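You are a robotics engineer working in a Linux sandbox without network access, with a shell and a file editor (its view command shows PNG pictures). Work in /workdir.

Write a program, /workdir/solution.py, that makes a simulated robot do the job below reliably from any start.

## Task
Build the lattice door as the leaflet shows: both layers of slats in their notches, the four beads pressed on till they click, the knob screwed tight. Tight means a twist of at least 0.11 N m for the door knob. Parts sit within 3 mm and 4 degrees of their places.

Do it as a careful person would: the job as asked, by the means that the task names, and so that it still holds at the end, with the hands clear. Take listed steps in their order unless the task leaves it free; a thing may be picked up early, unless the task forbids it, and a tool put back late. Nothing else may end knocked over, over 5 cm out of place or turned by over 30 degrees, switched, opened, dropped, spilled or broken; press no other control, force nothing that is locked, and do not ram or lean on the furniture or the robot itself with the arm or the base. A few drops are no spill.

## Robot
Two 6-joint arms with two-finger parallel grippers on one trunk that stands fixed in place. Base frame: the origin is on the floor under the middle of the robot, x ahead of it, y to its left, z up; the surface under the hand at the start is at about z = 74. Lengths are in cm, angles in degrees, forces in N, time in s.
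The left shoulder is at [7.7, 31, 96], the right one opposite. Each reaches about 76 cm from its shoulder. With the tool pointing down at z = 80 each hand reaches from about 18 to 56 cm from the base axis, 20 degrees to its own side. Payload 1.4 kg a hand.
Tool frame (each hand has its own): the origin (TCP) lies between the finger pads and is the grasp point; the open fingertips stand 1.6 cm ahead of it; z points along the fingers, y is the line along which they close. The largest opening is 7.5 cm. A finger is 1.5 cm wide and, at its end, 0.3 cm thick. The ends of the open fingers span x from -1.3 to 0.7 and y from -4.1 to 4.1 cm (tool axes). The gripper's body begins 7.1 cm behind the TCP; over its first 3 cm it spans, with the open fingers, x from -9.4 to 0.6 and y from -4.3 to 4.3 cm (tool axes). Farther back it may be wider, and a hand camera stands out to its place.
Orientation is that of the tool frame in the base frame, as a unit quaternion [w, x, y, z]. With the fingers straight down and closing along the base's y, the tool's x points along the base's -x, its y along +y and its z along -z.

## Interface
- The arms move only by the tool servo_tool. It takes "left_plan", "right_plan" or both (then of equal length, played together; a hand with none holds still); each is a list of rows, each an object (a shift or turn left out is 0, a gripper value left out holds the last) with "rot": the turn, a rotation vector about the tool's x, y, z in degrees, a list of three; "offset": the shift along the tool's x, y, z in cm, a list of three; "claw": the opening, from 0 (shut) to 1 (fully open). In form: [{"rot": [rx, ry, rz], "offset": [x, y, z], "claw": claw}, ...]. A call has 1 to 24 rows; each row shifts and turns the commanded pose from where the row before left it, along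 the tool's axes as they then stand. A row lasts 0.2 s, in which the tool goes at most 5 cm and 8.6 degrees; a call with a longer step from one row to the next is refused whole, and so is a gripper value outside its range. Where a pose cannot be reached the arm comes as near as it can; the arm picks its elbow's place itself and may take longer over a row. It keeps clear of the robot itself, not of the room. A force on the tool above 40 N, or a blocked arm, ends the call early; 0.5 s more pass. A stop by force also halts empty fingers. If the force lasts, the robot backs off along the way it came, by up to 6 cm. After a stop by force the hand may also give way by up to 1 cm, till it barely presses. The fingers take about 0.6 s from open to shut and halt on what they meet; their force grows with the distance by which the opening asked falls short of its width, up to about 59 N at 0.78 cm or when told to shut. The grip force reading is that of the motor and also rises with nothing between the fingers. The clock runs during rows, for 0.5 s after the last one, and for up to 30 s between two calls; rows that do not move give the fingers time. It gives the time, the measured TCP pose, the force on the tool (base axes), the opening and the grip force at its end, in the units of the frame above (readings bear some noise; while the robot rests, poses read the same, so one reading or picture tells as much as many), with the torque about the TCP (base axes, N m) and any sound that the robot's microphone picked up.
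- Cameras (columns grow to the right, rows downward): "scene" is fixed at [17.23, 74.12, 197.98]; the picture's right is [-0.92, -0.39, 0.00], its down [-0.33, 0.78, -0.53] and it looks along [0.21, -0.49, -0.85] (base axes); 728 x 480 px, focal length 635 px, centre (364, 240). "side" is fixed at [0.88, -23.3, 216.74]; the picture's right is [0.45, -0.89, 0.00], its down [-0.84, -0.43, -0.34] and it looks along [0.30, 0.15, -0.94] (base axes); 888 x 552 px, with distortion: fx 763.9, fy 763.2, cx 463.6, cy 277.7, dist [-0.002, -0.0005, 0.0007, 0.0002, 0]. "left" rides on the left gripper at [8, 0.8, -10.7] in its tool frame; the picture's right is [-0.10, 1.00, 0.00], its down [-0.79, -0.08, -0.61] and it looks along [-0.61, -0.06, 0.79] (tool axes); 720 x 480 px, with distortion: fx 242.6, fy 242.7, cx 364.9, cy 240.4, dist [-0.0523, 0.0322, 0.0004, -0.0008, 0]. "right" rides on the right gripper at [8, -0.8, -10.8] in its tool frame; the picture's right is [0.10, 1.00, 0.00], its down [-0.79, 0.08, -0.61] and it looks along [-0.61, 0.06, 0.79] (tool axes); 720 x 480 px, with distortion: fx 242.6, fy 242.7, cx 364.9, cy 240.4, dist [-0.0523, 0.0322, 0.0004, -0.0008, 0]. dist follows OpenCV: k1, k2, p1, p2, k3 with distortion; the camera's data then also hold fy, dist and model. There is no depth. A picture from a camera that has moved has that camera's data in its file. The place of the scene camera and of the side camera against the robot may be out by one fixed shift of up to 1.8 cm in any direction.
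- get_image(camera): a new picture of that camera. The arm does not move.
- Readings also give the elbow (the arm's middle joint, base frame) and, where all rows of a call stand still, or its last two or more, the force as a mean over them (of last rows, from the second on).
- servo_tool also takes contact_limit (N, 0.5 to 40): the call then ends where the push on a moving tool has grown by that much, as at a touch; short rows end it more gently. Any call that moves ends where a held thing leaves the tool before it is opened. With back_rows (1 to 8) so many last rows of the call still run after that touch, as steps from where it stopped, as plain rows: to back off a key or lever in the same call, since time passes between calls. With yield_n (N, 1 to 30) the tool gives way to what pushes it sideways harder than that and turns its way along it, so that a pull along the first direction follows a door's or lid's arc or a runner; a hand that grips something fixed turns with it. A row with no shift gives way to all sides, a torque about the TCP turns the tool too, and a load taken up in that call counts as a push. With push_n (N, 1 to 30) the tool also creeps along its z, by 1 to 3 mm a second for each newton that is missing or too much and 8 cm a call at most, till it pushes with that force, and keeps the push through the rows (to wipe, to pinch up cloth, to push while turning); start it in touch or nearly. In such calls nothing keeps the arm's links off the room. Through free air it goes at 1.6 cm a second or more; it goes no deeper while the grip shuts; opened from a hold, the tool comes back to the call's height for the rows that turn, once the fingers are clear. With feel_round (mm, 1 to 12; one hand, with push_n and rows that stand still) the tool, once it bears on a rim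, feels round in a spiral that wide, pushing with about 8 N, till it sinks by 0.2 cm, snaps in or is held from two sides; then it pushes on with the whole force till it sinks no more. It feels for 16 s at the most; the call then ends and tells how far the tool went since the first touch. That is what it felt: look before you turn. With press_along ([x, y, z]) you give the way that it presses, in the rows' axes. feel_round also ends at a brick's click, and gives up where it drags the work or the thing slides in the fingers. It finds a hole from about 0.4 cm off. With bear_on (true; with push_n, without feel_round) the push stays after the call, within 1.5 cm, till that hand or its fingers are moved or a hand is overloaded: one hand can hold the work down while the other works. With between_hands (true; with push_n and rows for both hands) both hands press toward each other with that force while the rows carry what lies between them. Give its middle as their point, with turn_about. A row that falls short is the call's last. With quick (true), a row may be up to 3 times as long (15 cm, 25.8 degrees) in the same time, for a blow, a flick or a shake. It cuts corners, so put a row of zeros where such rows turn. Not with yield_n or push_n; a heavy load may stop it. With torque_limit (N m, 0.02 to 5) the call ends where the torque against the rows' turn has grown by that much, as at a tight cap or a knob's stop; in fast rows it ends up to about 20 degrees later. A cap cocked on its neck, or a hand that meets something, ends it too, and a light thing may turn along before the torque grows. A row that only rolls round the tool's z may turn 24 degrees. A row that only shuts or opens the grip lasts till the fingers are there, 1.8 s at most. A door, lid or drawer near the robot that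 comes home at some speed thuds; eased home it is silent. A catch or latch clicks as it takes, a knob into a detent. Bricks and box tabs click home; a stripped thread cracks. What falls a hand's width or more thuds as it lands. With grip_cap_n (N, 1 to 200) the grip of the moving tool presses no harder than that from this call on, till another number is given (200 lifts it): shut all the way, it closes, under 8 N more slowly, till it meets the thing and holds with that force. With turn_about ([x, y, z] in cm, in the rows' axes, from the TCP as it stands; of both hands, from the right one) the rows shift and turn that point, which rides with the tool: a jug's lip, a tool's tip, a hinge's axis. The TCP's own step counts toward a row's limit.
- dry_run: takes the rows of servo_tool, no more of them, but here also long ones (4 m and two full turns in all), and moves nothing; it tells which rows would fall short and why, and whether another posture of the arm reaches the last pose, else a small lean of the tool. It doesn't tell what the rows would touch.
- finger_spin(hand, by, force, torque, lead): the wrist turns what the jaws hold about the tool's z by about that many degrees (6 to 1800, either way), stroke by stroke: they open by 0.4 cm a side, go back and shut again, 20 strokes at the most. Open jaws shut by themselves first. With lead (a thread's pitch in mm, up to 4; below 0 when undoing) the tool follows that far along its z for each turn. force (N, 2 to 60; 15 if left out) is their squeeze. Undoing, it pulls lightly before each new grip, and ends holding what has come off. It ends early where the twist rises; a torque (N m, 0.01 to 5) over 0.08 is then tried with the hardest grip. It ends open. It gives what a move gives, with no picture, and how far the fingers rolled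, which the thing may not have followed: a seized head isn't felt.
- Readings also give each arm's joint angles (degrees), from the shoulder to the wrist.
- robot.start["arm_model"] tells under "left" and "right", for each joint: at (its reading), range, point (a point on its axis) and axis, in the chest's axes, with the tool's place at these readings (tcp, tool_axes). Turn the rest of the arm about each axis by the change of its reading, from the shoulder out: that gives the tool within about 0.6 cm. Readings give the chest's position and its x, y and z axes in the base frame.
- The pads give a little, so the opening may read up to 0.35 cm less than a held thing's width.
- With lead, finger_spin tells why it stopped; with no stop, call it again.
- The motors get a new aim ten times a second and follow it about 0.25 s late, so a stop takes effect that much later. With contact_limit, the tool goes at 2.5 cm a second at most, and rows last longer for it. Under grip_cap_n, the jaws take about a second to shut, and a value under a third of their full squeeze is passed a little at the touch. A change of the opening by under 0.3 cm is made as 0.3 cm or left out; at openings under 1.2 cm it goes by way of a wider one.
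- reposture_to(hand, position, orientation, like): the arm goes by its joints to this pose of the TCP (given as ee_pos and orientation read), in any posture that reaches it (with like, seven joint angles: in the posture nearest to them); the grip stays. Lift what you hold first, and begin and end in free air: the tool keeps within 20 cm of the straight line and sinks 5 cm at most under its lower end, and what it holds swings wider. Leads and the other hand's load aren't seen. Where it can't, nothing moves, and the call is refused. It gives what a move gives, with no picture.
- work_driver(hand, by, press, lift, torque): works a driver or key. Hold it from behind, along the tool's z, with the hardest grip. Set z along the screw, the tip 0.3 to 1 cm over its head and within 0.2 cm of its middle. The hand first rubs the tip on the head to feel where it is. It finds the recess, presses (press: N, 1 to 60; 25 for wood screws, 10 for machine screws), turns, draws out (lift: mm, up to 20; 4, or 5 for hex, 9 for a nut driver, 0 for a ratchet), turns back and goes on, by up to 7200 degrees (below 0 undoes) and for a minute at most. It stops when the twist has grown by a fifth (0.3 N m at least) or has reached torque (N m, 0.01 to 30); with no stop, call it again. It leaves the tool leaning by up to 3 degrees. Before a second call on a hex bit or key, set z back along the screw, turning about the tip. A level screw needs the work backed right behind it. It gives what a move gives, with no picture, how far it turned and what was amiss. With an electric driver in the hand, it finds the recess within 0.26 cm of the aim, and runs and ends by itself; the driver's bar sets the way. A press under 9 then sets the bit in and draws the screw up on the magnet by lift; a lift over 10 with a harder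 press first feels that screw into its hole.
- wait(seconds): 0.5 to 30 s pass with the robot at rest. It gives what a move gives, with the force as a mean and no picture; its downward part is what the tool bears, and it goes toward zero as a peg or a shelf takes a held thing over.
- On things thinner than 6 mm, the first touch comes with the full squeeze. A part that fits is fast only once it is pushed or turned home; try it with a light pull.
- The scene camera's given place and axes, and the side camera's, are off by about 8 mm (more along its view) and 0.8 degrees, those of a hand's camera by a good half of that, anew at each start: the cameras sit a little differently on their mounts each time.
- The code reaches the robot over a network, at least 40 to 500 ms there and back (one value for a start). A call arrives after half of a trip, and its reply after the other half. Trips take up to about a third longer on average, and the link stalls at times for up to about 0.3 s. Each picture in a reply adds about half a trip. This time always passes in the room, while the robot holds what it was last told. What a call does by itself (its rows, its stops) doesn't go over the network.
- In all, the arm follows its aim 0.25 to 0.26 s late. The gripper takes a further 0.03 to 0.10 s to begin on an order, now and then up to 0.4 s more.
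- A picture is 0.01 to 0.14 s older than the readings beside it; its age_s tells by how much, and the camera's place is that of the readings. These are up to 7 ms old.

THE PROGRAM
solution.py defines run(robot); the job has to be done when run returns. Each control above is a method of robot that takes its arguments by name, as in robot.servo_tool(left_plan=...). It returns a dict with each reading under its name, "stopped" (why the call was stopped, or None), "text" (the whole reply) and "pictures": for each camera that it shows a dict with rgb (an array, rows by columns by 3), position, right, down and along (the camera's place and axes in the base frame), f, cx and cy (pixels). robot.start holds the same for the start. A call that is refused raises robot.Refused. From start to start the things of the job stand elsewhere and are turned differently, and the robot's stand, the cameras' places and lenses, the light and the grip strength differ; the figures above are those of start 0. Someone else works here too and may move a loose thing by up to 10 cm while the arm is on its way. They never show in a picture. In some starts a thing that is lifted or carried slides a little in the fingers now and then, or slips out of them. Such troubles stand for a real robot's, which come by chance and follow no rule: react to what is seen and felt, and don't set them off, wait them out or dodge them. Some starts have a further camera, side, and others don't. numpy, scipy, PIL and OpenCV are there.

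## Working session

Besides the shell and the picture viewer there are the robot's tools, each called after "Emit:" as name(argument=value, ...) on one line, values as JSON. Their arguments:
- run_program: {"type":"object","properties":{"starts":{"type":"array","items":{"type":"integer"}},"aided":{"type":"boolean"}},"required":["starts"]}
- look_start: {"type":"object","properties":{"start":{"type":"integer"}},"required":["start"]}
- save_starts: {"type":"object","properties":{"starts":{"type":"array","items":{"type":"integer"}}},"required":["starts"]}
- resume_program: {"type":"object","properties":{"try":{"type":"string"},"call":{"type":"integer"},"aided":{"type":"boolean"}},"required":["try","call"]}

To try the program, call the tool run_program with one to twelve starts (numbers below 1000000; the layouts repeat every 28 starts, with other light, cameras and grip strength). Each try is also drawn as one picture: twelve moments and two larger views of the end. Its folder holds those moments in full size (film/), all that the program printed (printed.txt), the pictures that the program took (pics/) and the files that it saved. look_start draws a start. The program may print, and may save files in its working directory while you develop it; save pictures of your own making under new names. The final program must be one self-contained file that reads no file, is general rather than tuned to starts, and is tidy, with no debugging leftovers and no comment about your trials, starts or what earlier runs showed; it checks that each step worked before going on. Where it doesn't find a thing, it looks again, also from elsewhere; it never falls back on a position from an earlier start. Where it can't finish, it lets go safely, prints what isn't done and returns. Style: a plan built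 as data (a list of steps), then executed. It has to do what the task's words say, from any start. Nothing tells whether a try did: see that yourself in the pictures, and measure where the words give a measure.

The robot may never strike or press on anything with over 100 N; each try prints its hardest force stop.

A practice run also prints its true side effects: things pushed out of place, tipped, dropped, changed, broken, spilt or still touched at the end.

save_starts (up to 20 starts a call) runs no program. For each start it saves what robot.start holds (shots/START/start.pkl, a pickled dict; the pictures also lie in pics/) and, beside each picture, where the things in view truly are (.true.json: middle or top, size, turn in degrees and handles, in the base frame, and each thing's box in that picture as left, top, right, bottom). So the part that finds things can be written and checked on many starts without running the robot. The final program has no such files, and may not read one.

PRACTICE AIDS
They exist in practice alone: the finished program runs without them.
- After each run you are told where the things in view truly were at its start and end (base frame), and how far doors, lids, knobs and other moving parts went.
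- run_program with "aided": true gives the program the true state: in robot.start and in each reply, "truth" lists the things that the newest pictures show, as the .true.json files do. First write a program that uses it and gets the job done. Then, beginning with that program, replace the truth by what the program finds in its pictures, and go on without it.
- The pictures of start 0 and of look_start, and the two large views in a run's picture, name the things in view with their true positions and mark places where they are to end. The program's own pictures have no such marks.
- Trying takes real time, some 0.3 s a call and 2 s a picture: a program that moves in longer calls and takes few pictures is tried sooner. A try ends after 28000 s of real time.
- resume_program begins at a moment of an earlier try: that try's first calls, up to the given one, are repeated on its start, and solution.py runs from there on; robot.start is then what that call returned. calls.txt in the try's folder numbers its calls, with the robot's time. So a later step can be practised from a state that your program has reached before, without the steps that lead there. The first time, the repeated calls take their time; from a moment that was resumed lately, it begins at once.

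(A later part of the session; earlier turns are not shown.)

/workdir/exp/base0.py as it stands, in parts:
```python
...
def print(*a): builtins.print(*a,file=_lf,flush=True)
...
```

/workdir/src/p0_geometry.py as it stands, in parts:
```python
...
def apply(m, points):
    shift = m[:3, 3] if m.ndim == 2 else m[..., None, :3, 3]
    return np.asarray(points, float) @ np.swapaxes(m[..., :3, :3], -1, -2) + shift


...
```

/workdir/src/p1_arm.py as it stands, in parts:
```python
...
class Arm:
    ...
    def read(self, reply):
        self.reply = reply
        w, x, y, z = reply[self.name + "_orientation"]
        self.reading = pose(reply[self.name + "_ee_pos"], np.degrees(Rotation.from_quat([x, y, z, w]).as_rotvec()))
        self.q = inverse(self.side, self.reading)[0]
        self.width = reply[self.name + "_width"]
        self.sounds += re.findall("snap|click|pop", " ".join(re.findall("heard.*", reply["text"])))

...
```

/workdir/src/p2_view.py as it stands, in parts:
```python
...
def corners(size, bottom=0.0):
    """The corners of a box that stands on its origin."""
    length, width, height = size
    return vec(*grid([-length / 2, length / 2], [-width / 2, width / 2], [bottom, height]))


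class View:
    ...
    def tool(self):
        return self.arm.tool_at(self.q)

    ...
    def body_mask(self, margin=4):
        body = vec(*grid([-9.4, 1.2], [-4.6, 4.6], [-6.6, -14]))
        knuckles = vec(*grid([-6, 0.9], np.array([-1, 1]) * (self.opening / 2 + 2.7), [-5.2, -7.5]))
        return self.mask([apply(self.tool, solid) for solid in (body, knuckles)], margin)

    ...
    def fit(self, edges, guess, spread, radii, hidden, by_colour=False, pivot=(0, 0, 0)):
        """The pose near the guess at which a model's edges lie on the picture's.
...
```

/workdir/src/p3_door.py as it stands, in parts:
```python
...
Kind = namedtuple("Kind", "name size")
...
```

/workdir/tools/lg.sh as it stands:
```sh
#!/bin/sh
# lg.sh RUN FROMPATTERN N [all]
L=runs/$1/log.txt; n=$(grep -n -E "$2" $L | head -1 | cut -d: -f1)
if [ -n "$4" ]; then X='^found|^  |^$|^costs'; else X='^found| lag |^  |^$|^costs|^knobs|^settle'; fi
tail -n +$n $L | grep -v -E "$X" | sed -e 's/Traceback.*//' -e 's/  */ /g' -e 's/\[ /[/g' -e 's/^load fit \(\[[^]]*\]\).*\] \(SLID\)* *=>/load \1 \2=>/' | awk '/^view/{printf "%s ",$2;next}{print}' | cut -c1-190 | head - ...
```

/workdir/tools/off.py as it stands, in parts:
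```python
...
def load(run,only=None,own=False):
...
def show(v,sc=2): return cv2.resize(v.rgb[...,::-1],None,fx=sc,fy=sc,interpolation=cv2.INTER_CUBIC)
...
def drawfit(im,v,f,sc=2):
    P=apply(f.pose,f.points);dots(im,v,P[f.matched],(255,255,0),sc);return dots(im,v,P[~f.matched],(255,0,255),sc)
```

```bash
cd /workdir; cat tools/lay2.py | head -40; sed -n 1,12p tools/r1.py
```

```text
import json,glob,pickle,numpy as np,cv2
tiles=[]
for s in range(28):
    T={}
    for f in glob.glob(f'shots/{s}/pics/*.true.json'):
        for t in json.load(open(f))['things']:
            T[(t['name'],tuple(t['centre']))]=t
    S=2.6
    im=np.full((int(95*S),int(150*S),3),255,np.uint8)
    P=lambda x,y:(int((75-y)*S),int((92-x)*S))
    for sy in (30,-30):
        cv2.circle(im,P(6,sy),3,(0,0,0),-1)
        cv2.circle(im,P(6,sy),int(55*S),(200,200,200),1)
    for t in T.values():
        a=np.radians(t['yaw']);u=np.array([np.cos(a),np.sin(a)]);v=np.array([-u[1],u[0]])
        c=np.array(t['centre'][:2]);sx,sy=t['size'][:2]
        pts=np.array([P(*(c+i*u*sx/2+j*v*sy/2)) for i,j in((1,1),(1,-1),(-1,-1),(-1,1))])
        col=(0,160,255) if 'slat' in t['name'] else (0,0,140) if 'bead' in t['name'] else (255,0,0) if 'knob' in t['name'] else (0,0,0)
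        if 'frame' in t['name']:
            cv2.polylines(im,[pts],True,col,1); cv2.arrowedLine(im,P(*c),P(*(c+u*10)),(0,0,255),1)
        else: cv2.fillPoly(im,[pts],col)
    cv2.putText(im,str(s),(5,20),0,0.7,(0,0,0),2)
    cv2.rectangle(im,(0,0),(im.shape[1]-1,im.shape[0]-1),(0,0,0),1)
    tiles.append(im)
cv2.imwrite('v/lay.png',np.vstack([np.hstack(tiles[i*4:i*4+4]) for i in range(7)]))
t=[]
for s in range(28):
    d=pickle.load(open(f'shots/{s}/start.pkl','rb'))
    t.append(cv2.resize(d['pictures']['scene']['rgb'][...,::-1],(485,320),interpolation=cv2.INTER_AREA))
cv2.imwrite('v/sc1.png',np.vstack([np.hstack(t[i*4:i*4+4]) for i in range(4)]))
cv2.imwrite('v/sc2.png',np.vstack([np.hstack(t[i*4:i*4+4]) for i in range(4,7)]))
d=pickle.load(open(f'shots/0/start.pkl','rb'))
cv2.imwrite('v/leaf.png',cv2.resize(d['pictures']['side']['rgb'][0:250,510:790,::-1],None,fx=5,fy=5,interpolation=cv2.INTER_CUBIC))
from g import *
SH={'left':np.array([6.,30,96]),'right':np.array([6.,-30,96])}
LO=np.array([-148,-88,2,-88,2,-118.]);HI=np.array([173,118,175,88,178,118.])
def ik(h,M):
    s=1 if h=='right' else -1
    R=M[...,:3,:3];W=M[...,:3,3]-R@np.array([4.42,0,16.63])-SH[h]
    az=np.arctan2(W[...,1],W[...,0]);er=np.stack([np.cos(az),np.sin(az),0*az],-1);en=np.stack([-er[...,1],er[...,0],0*az],-1)
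    z=R[...,2];side=np.arcsin(np.clip((z*en).sum(-1),-1,1));pit=np.arctan2((z*er).sum(-1),z[...,2])%(2*np.pi)
    r=np.hypot(W[...,0],W[...,1])-2-7.4*np.sin(pit);hh=W[...,2]-7.4*np.cos(pit)
    d=np.hypot(r,hh);a,b=26.40,25.23
    el=np.arccos(np.clip((d*d-a*a-b*b)/(2*a*b),-1,1));q2=np.degrees(np.arctan2(r,hh)-np.arctan2(b*np.sin(el),a+b*np.cos(el)))
    q4=np.degrees(el)+13.78
```

```bash
cd /workdir; tools/lg.sh 029_start8 'RAKE' 40 all | grep -v -E "^(right)" | cut -c1-150 | sed -e 's/lag \(\[[^]]*\]\) \[[^]]*\]/\1/' | grep -v -E "\[(28|42|38|41)\.[0-9]* (4[45]|50|2[1-4]|[34])\.[0-9]* (9[45]|10[0-2])"| head -24; echo; tools/lg.sh 029_start3 '===== upper medium' 200 | grep -v "^outl\|door fit" | cut -c1-150 | head -64
```

```text
RAKE left 14.07 [68.38 22.34 76.13] [0.64 -0.08 -0.77] [-13. 0. 0.]
left t 751 at [68.41 22.41 83.32] [0.03 0.07 0.19] w 0.00 
126 bar fit 0.84 150 [0.28 -0.11 -0. 0. -0.02 1.37]
left t 753 at [68.7 22.29 77.56] [-0.04 0.01 0.43] w 0.00 
left t 758 at [61.47 22.55 75.78] [3.71 -0.05 3.08] w 0.00 
left t 761 at [55.8 22.61 75.73] [3.57 -0.04 2.62] w 0.00 
left t 763 at [55.93 22.61 76.17] [-0.09 -0.01 -0.16] w 0.00 
left t 765 at [55.71 22.64 82.27] [-0.31 0.02 -0.43] w 0.00 
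127 left t 771 at [41.77 49.96 101.98] [-0.23 -0.05 -0.03] w 7.50 
130 left t 779 at [27.97 4.14 94.99] [-0.03 0.14 -0.01] w 7.50 
131 left t 781 at [37.8 4.12 100.9 ] [-0.2 0.11 -0.11] w 7.50 
133 right t 788 at [41.57 -49.81 102.07] [-0.43 0.19 0.07] w 7.50 
134 right t 792 at [42.06 -23.77 102.1 ] [0.06 0.22 0.1 ] w 7.50 
135 right t 794 at [28.02 -21.95 95.06] [0.02 0.05 0.05] w 7.50 
136 right t 796 at [28. -3.81 95.05] [0.01 0.19 0.04] w 7.50 
137 right t 798 at [37.8 -3.81 100.8 ] [-0.2 0.18 -0.18] w 7.50 
138 door search 0.85 965 [43.79 -2.85 73.91] -90.04
knobs [(9.9, array([57.21, 37.57]))]
knob fit lying knob [-0.42 -0.06 118.99] contrast 1.60 [911, 1460, 1567, 1570, 1460, 1460, 1459]
===== upper short slat [-5.66 -5.66] short slat [72.44 26.12]
RAKE left 13.64 [67.81 22.64 76.13] [0.64 -0.08 -0.77] [-12.56 -3.36 0. ]
left t 810 at [67.66 22.78 83.54] [-0.16 0.15 0.42] w 0.00 
139 bar fit 0.88 150 [0.33 -0.24 -0.01 0.01 -0.01 1.07]
left t 811 at [68.27 22.62 77.42] [-0.02 -0. 0.3 ] w 0.00 

===== upper medium slat [-2.83 -2.83] medium slat [32.95 -30.47] 1.30 right [3.3 0. 1.72 -0. 5. -0. ]
117 bar fit 0.84 147 [-0.07 -0.04 -0.01 0. -0.01 -0.09]
118 load [0.69 1. -0.07 -0.01 0.14] => [-0.07 -0.01 0.14]
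119 load [0.59 0.65 0.02 -0.03 -0.16] SLID=> [0.09 -0.74 -3.83]
near end [0.1 0.09 0.4 0.15 0.04 1.79]
far on rim [0.07 0.15 -0.14 0.09 0.25 0.71]
far swayed 2 [-0.15 0.08 -0.29 -0.15 0.12 -0.11]
CHECK [(50, 0.34), (50, 0.3)] [-0.02 -0.03 0.02 -0.02 0.13 -0. ]
CHECK [(50, 0.96), (50, 0.58)] [-0.05 -0.09 0.06 -0.04 0.18 0.08]
TRUTH upper medium slat [0.12 0.05 0.45] yaw -1.00 tilt 11 z [75.7, 77.6] frame [42.1, 1.8, 75.8] 4.00
122 load [0.71 0.55 -0.06 -0.04 -0.08] => [-0.25 -0.03 0.07]
TROUBLE lay one upper medium slat 
<run_path>.Trouble: the upper medium slat does not lie in its notches
123 124 125 126 127 128 129 130 131 132 133 134 door search 0.88 920 [41.74 1.79 73.94] 3.55
knob fit lying knob [-0.14 -0.04 232.62] contrast 1.71 [1294, 1867, 1864, 1866, 2135, 2136, 2136]
===== upper medium slat [-2.83 -2.83] medium slat [44.62 -27.55] 0.81 right [3.41 0. 1.72 -0. 10. -0. ]
135 bar fit 0.95 124 [0.12 0.04 -0.01 0. -0.01 -0.94]
136 load [0.72 1. -0.07 -0.02 0.39] SLID=> [0.01 -0.96 -5.59]
137 load [0.78 0.5 0.11 0.02 0.25] => [0.11 0.02 0.25]
near end [0.32 0.13 0.13 0.36 0.08 1.39]
far on rim [0.34 0.15 -0.07 0.34 0.14 0.36]
far swayed 2 [0.02 0.13 -0.43 0.02 0.12 -0.4 ]
CHECK [(50, 1.0), (50, 0.56)] [-0.06 0.04 -0. -0.05 -0.16 0.06]
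CHECK [(50, 0.96), (50, 0.46)] [-0.01 -0.01 0.02 -0.01 0.44 0.05]
TRUTH upper medium slat [0.13 0.19 0.45] yaw -1.00 tilt 3 z [75.7, 77.6] frame [42.1, 1.8, 75.8] 4.00
CHECKPOINT 8 call 510 t 860.60
===== upper medium slat [2.83 2.83] medium slat [37.84 29.67] 0.88 left [3.41 0. 1.72 -0. 10. -0. ]
140 bar fit 0.90 150 [0.13 -0.01 -0.01 0. -0.01 -0.74]
141 load [0.86 1. -0.01 -0.03 -0.03] => [-0.01 -0.03 -0.03]
142 load [0.82 0.5 0.03 -0.01 0.02] => [0.03 -0.01 0.02]
near end [0.11 -0.2 -0.04 0.17 -0.13 1.46]
far on rim [0.15 -0.12 -0.19 0.17 -0.07 0.6 ]
far swayed 2 [0.02 -0.08 -0.14 0.02 0.04 -0.12]
CHECK [(50, 1.0), (50, 0.98)] [0.07 0.03 -0.11 0.07 -0.02 -0.09]
CHECK [(50, 0.74), (50, 1.0)] [0.03 0.06 -0.13 0.03 -0. -0.13]
TRUTH upper medium slat [-0.05 0.1 -0.05] yaw 0.00 tilt 0 z [75.7, 76.6] frame [42.1, 1.8, 75.8] 4.00
CHECKPOINT 9 call 538 t 912.80
===== upper short slat [-5.66 -5.66] short slat [34.57 -17.31] 0.77 right [-0.59 0. 1.72 -0. 10. -0. ]
145 bar fit 0.87 149 [-0.11 0.08 -0.01 0. -0.01 0.3 ]
146 load [0.74 0.95 -0.02 -0.08 0.38] => [-0.02 -0.08 0.38]
TESTDROP [36.75 -7.19 82.76] [([36.2, -6.9, 77.1], 146.0, 0), ([47.7, -3.5, 75.2], 49.0, 0)]
TROUBLE lay one upper short slat 
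<run_path>.Trouble: test drop
147 outlook 9.47 1.00 0.60 44.97
148 fallen short slat 0.665625 [36.18 -7.26 76.6 0. 0. 152.37]
RETRIEVE right 0.35 [36.7 -7.54 78.32]
149 load [0.69 0.5 -0.09 -0.04 -0.42] => [0.14 -0.01 0.3 ]
150 151 152 153 154 155 156 157 158 159 160 161 door search 0.88 902 [41.63 1.73 73.97] 3.92
knob fit lying knob [-0.13 -0.04 233.2 ] contrast 1.70 [1274, 1834, 1828, 1825, 2100, 2101, 2100]
===== upper short slat [-5.66 -5.66] short slat [39.45 -25. ] 0.65 right [-0.59 0. 1.72 -0. 10. -0. ]
162 bar fit 0.79 150 [-0.09 -0.09 -0.01 0. -0.01 0.41]
163 load [0.75 0.95 -0.02 -0.08 0.07] => [-0.02 -0.08 0.07]
164 load [0.8 1. -0.02 -0.06 0.01] => [-0.02 -0.06 0.01]
near end [0.02 0.04 -0.1 0.11 0.05 1.41]
far on rim [0.05 0.05 -0.25 0.08 0.09 0.63]
far swayed 2 [-0.22 0.04 -0.21 -0.22 0.07 -0.07]
CHECK [(50, 1.0), (50, 1.0)] [-0.02 -0. -0.09 -0.02 -0.04 -0.09]
CHECK [(50, 1.0), (50, 1.0)] [-0.07 0.04 -0.08 -0.07 0.02 -0.1 ]
TRUTH upper short slat [-0.02 0.03 -0.05] yaw 0.00 tilt 0 z [75.7, 76.6] frame [42.0, 1.8, 75.8] 4.00
CHECKPOINT 10 call 625 t 1053.20
===== upper short slat [5.66 5.66] short slat [59.67 39.47]
RAKE left 6.59 [57.57 44.17 76.4 ] [0.33 0.09 -0.94] [-11.26 -6.5 0. ]
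167 bar fit 0.77 150 [0.12 -0.09 -0. 0. 0.01 0.1 ]
168 169 170 171 172 173 174 175 176 177 178 179 door search 0.90 934 [41.67 1.76 73.96] 3.76
```

```bash
cd /workdir; cat tools/u5.py; grep -c SLID runs/02[689]_*/log.txt | tr '\n' ' '; tools/lg.sh 029_start3 '===== upper medium' 200 all | grep -A1 -E "^(118|119|136|137) " | cut -c1-100;  grep -h "^load fit.*SLID" runs/02[689]_*/log.txt | sed -e 's/  */ /g' -e 's/\[ /[/g' | cut -c10-220
```

```text
exec(open('tools/off.py').read())
run=sys.argv[1];arms,V=load(run,list(map(int,sys.argv[2].split(','))) if len(sys.argv)>2 else None,own=True)
for v in V:
    if v.held and 'knob' not in v.held[0][0]:
        v.arm.held=Load(Kind(*v.held[0]),v.held[1]);print(v.number,v.held[0][0],end=' ');Bench.see_load(None,v)
runs/026_start1/log.txt:1 runs/026_start12/log.txt:1 runs/026_start14/log.txt:2 runs/026_start2/log.txt:1 runs/026_start4/log.txt:3 runs/026_start5/log.txt:8 runs/026_start7/log.txt:1 runs/026_start9/log.txt:6 runs/028_start14/log.txt:1 runs/028_start2/log.txt:2 runs/029_start0/log.txt:2 runs/029_start3/log.txt:4 runs/029_start6/log.txt:0 runs/029_start8/log.txt:1 118 load [0.69 1. -0.07 -0.01 0.14] => [-0.07 -0.01 0.14]
right t 726 at [37.16 0.87 83.24] lag [-0.05 0.09 -0.11] [-0.08 0.38 -0.18] w 1.69 
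--
119 load [0.59 0.65 0.02 -0.03 -0.16] SLID=> [0.09 -0.74 -3.83]
door fit 0.74 675 [0.02 0.2 -0.04 0.25 -0.26 0.12]
--
136 load [0.72 1. -0.07 -0.02 0.39] SLID=> [0.01 -0.96 -5.59]
right t 831 at [37.1 0.77 84.29] lag [-0.12 -0.13 0.14] [-0.35 0.08 0.01] w 1.69 
--
137 load [0.78 0.5 0.11 0.02 0.25] => [0.11 0.02 0.25]
door fit 0.74 726 [0.05 -0.02 -0. 0.37 -0.24 0.14]
[0.61 0.72 0.01 -0.02 -0.56] [0.62 0.72 0.01 -0.01 -0.56] [0.63 0.72 0.04 -0. -1.12] [0.89 0.97 0.11 -0.44 -4.91] SLID => [0.11 -0.44 -4.91]
[0.6 0.45 0.09 -0.04 -0.35] [0.6 0.45 0.09 -0.04 -0.35] [0.59 1. 0.1 2.75 13.96] [0.86 1. 0.03 -0.49 -4.08] SLID => [0.03 -0.49 -4.08]
[0.86 0.55 -0.03 -0.06 0.25] [0.86 0.5 -0.03 -0.06 0.24] [0.92 0.95 -0.13 -0.17 0.8 ] [0.92 0.95 -0.13 -0.17 0.8 ] SLID => [-0.13 -0.17 0.8 ]
[0.29 0.36 0.15 0.01 -0.06] [0.29 0.33 0.15 0.01 -0.06] [0.26 0.31 0.18 0.96 5.14] [0.82 0.69 0.15 -0.73 -9.91] SLID => [0.15 -0.73 -9.91]
[0.81 0.6 0. -0.04 0.4 ] [0.82 0.65 0.01 -0.05 0.51] [0.89 1. -0.06 -0.14 1.14] [0.87 1. -0.06 -0.14 1.12] SLID => [-0.06 -0.14 1.14]
[0.8 0.95 -0.04 -0.04 0.13] [0.81 0.95 -0.04 -0.04 0.13] [0.97 0.95 -0.12 -0.45 -0.38] [0.93 0.95 -0.11 -0.38 -0.22] SLID => [-0.12 -0.45 -0.38]
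[0.77 1. 0.05 -0.01 0.22] [0.74 1. 0.05 -0.01 0.23] [0.9 0.7 0.04 -0.74 -2.1 ] [0.95 0.9 0.04 -0.7 -1.97] SLID => [0.04 -0.7 -1.97]
[0.73 1. -0.03 -0.02 0.06] [0.72 1. -0.03 -0.02 0.06] [0.9 0.7 0.02 -0.6 -3.93] [0.95 1. 0.03 -0.62 -4.22] SLID => [0.03 -0.62 -4.22]
[0.56 1. -0.01 -0.02 0.19] [0.56 1. -0.01 -0.02 0.18] [0.93 1. -0.17 -0.64 0.17] [0.92 1. -0.17 -0.6 0.25] SLID => [-0.17 -0.64 0.17]
[0.56 0.5 -0.05 -0.05 -0.21] [0.64 0.75 -0.13 -0.06 -0.21] [0.93 0.95 0.06 -1.07 -5.08] [0.85 0.8 0.17 -0.55 -1.36] SLID => [0.06 -1.07 -5.08]
[0.66 0.6 0.12 -0.05 -0.09] [0.65 0.65 0.12 -0.04 0.03] [0.89 0.8 0.16 -0.66 -2.79] [0.86 0.7 0.15 -0.63 -2.64] SLID => [0.16 -0.66 -2.79]
[0.42 0.65 -0.03 0.05 0.18] [0.52 0.75 -0.03 0.05 0.17] [0.74 1. 0.45 3.65 14.49] [0.8 0.7 0.19 1.13 1.28] SLID => [0.45 3.65 14.49]
[0.56 0.95 -0.13 0.03 0.24] [0.54 0.9 -0.13 0.03 0.33] [0.88 0.9 -0.16 -1.12 0.68] [0.88 0.9 -0.15 -1.15 0.55] SLID => [-0.15 -1.15 0.55]
[0.53 0.65 0.06 0.06 0.3 ] [0.55 0.7 0.06 0.08 0.43] [0.85 0.9 0.39 0.61 -2.27] [0.85 0.9 0.39 0.64 -2.12] SLID => [0.39 0.61 -2.27]
[0.44 0.5 -0.08 -0.04 0.04] [0.44 0.5 -0.08 -0.04 0.04] [0.74 0.5 -0.15 -1.08 -3.78] [0.7 0.4 -0.21 -0.93 -2.86] SLID => [-0.15 -1.08 -3.78]
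[0.79 0.5 0.02 0.03 0.28] [0.82 0.6 -0.18 0.05 0.46] [0.95 1. -0.34 0.36 2.68] [0.96 1. -0.34 0.39 2.79] SLID => [-0.34 0.39 2.79]
[0.62 0.5 0.01 -0.03 0.04] [0.65 0.7 0.14 -0.04 -0.14] [0.73 1. 0.13 -0.47 -2.21] [0.87 0.95 0.19 -0.75 -4.23] SLID => [0.19 -0.75 -4.23]
[0.7 1. -0.07 -0.02 0.02] [0.7 1. -0.07 -0.02 0.02] [0.86 0.85 -0.09 -0.73 -2.12] [0.87 0.9 -0.09 -0.72 -2.11] SLID => [-0.09 -0.72 -2.11]
[0.74 0.65 0.02 0. 0.01] [0.73 0.65 0.01 -0. 0.01] [0.87 1. -0.14 -0.08 1.6 ] [0.88 1. -0.14 -0.04 1.68] SLID => [-0.14 -0.04 1.68]
[0.68 1. -0.11 -0.03 0.2 ] [0.68 1. -0.11 -0.03 0.21] [0.89 0.75 -0.13 -0.53 -1.68] [0.89 0.75 -0.13 -0.53 -1.66] SLID => [-0.13 -0.53 -1.66]
[0.57 0.5 -0.1 -0.03 -0.23] [0.54 0.5 -0.09 -0.03 -0.22] [0.58 1. 0.17 2.88 15.24] [0.84 0.9 0.07 -1.43 -6.55] SLID => [0.07 -1.43 -6.55]
[0.63 0.65 0.01 -0.04 0.02] [0.63 0.65 0.01 -0.04 0.02] [0.8 0.5 0. -0.57 -1.91] [0.79 0.55 0.35 -0.48 -1.39] SLID => [0.35 -0.48 -1.39]
[0.54 0.58 -0.22 0.16 0.88] [0.51 0.56 -0.2 0.16 0.84] [0.71 0.67 0.14 0.36 0.28] [0.71 0.67 0.12 0.35 0.32] SLID => [0.14 0.36 0.28]
[0.85 0.65 -0.02 -0.07 0.12] [0.84 0.6 -0.02 -0.07 0.12] [0.93 1. -0.11 -0.17 0.54] [0.93 1. -0.11 -0.17 0.54] SLID => [-0.11 -0.17 0.54]
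[0.77 0.5 -0.11 0.03 0.41] [0.73 0.9 -0.15 0.12 1.36] [0.84 1. -0.29 0.07 2.19] [0.83 1. -0.26 0.1 2.09] SLID => [-0.29 0.07 2.19]
[0.49 0.11 -0.32 0.1 0.3 ] [0.56 0.47 -0.51 0.13 0.08] [0.81 0.83 0.16 0.26 -0.65] [0.82 0.83 0.17 0.26 -0.65] SLID => [0.17 0.26 -0.65]
[0.63 0.75 -0.11 0.01 -0.64] [0.62 0.75 -0.11 0.01 -0.63] [0.85 0.7 0.15 0.33 -3.8 ] [0.43 0.45 1.61 2.68 -16.25] SLID => [0.15 0.33 -3.8 ]
[0.81 0.7 -0.02 -0.05 0.09] [0.83 0.75 -0.02 -0.05 0.1 ] [0.89 0.9 -0.18 -0.25 1.16] [0.91 0.95 -0.18 -0.25 1.19] SLID => [-0.18 -0.25 1.19]
[0.55 0.1 -0.04 -0.02 0.07] [0.57 0.2 0.13 -0.02 0.05] [0.66 0.2 -0.04 -0.47 -2.29] [0.74 0.95 -1.08 -0.2 0.54] SLID => [-1.08 -0.2 0.54]
[0.61 0. 0.01 0. -0.13] [0.72 0.55 -0.42 0.03 0.34] [0.65 0.05 -0.21 0.13 1.61] [0.84 1. -0.63 0.01 0.02] SLID => [-0.63 0.01 0.02]
[0.59 0.65 0.02 -0.03 -0.16] [0.6 0.65 0.02 -0.03 -0.16] [0.84 0.9 0.09 -0.74 -3.83] [0.83 0.85 0.12 -0.64 -3.96] SLID => [0.09 -0.74 -3.83]
[0.72 1. -0.07 -0.02 0.39] [0.64 0.9 -0.06 0. 0.25] [0.92 0.95 0.02 -0.92 -5.62] [0.92 0.95 0.01 -0.96 -5.59] SLID => [0.01 -0.96 -5.59]
[0.51 0.4 0.07 0. 0.32] [0.53 0.55 -0.26 0. 0.31] [0.81 0.4 -0.28 0.23 7.55] [0.75 0.15 -0.19 0.25 7.78] SLID => [-0.28 0.23 7.55]
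```

```bash
cd /workdir; cat > tools/w5.py <<'E'
exec(open('tools/off.py').read())
ims=[]
for a in sys.argv[1:]:
    run,n=a.split(':');arms,V=load('runs/'+run,only=[int(n)],own=True);v=V[0]
    kind,held=Kind(*v.held[0]),v.held[1];g=v.tool@held
    t=min([t for t in v.truth if kind.name in t['name']],key=lambda t:norm(t['centre']-g[:3,3]))
    print(a,'truth',t['centre'],t['tilt'],t['foot_top_z'],'believed',apply(g,(0,0,kind.size[2]/2)),apply(g,corners(kind.size))[:,2].min(),apply(g,corners(kind.size))[:,2].max())
    f=v.fit(partial(bar_edges,kind),g,(0.4, 0.03, 0.02, 0.1, 0.2, 0.4),(4,3,2),v.body_mask(0),pivot=inv(held)[:3,3])
    im=drawfit(show(v,3),v,f,3)
    ims.append(im[150:1000,900:1300])
cv2.imwrite('v/a.png',np.hstack(ims))
E
python3 tools/w5.py 029_start3:119 029_start3:136 029_start3:141
```

```text
029_start3:119 truth [39.9, -1.4, 79.0] 4 [77.8, 80.2] believed [39.93 -1.3  78.87] 77.61164374519946 80.12912261803562
029_start3:136 truth [44.0, -27.5, 81.1] 1 [80.5, 81.6] believed [ 44.15 -27.64  81.04] 80.42803957888317 81.64243326401022
029_start3:141 truth [37.5, 29.7, 81.1] 1 [80.5, 81.6] believed [37.52 29.74 80.99] 80.41771847206209 81.57013599769708
```

View /workdir/v/a.png

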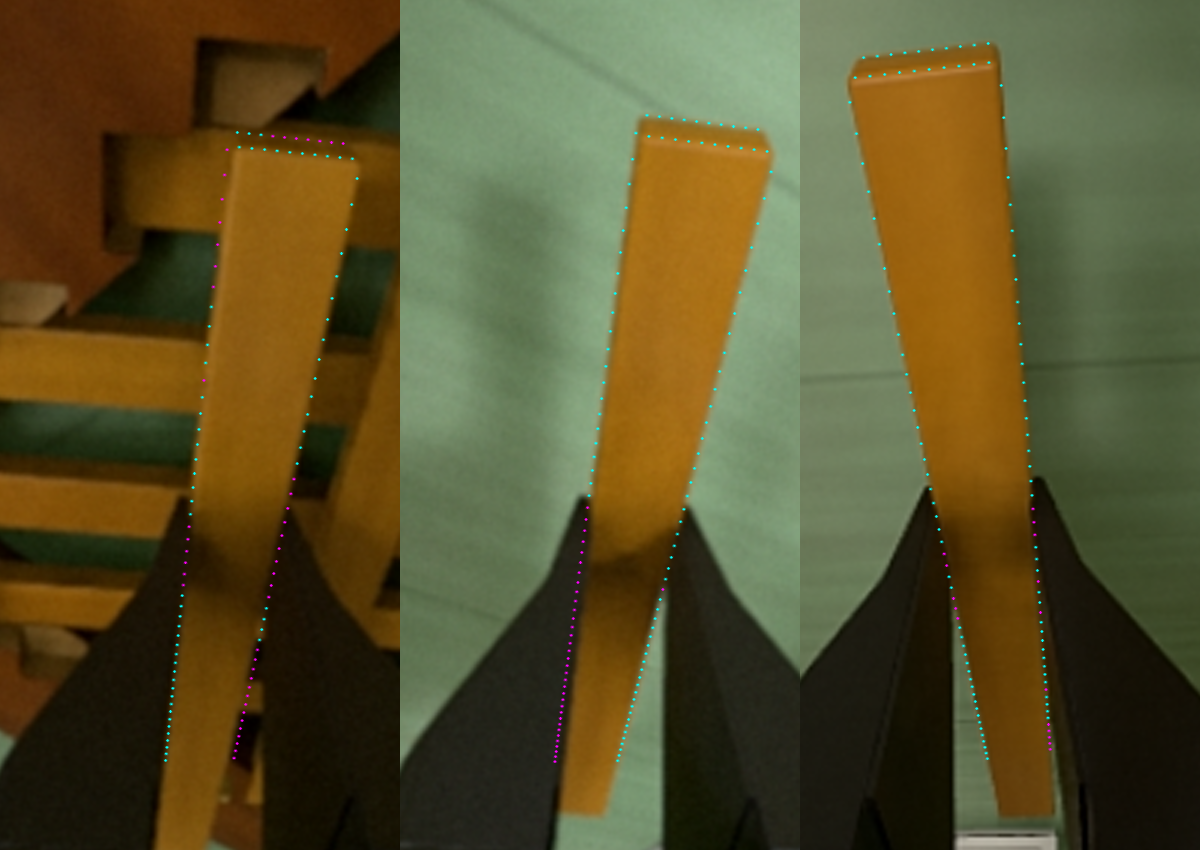

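```bash
cd /workdir; ls; wc -l src/*; cat build.sh; ls tools; ls runs | tail -20
```

```text
__pycache__
build.sh
exp
pics
runs
shots
solution.py
src
src_old1
src_old2
start0
tools
v
   61 src/dev.py
  130 src/p0_geometry.py
  125 src/p1_arm.py
  151 src/p2_view.py
  233 src/p3_door.py
  220 src/p4_table.py
  300 src/p5_reach.py
  288 src/p6_job.py
  290 src/p7_steps.py
   39 src/p8_plan.py
 1837 total
#!/bin/sh
# ./build.sh [RUN CP]
cd /workdir; cat src/p0_geometry.py src/dev.py src/p[1-8]*.py > solution.py
[ -n "$1" ] && echo "RESUME=('$1',$2)" >> solution.py
python3 -m py_compile solution.py && wc -l solution.py
a1.py
bd.py
chk.py
f1.py
f2.py
f3.py
f4.py
fing.py
fm.py
g.py
k1.py
k2.py
k3.py
l1.py
l2.py
lay.py
lay2.py
lg.sh
m1.py
m2.py
mont.py
mv.py
off.py
r1.py
t0.py
t1.py
t10.py
t11.py
t12.py
t13.py
t14.py
t15.py
t16.py
t17.py
t18.py
t19.py
t2.py
t20.py
t3.py
t4.py
t5.py
t6.py
t7.py
t8.py
t9.py
tab.py
u1.py
u2.py
u3.py
u4.py
u5.py
u6.py
w1.py
w2.py
w3.py
w4.py
w5.py
021_start11
022_start11
023_start0
024_start11
025_start11
026_start1
026_start12
026_start14
026_start2
026_start4
026_start5
026_start7
026_start9
027_start11
028_start14
028_start2
029_start0
029_start3
029_start6
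029_start8
```

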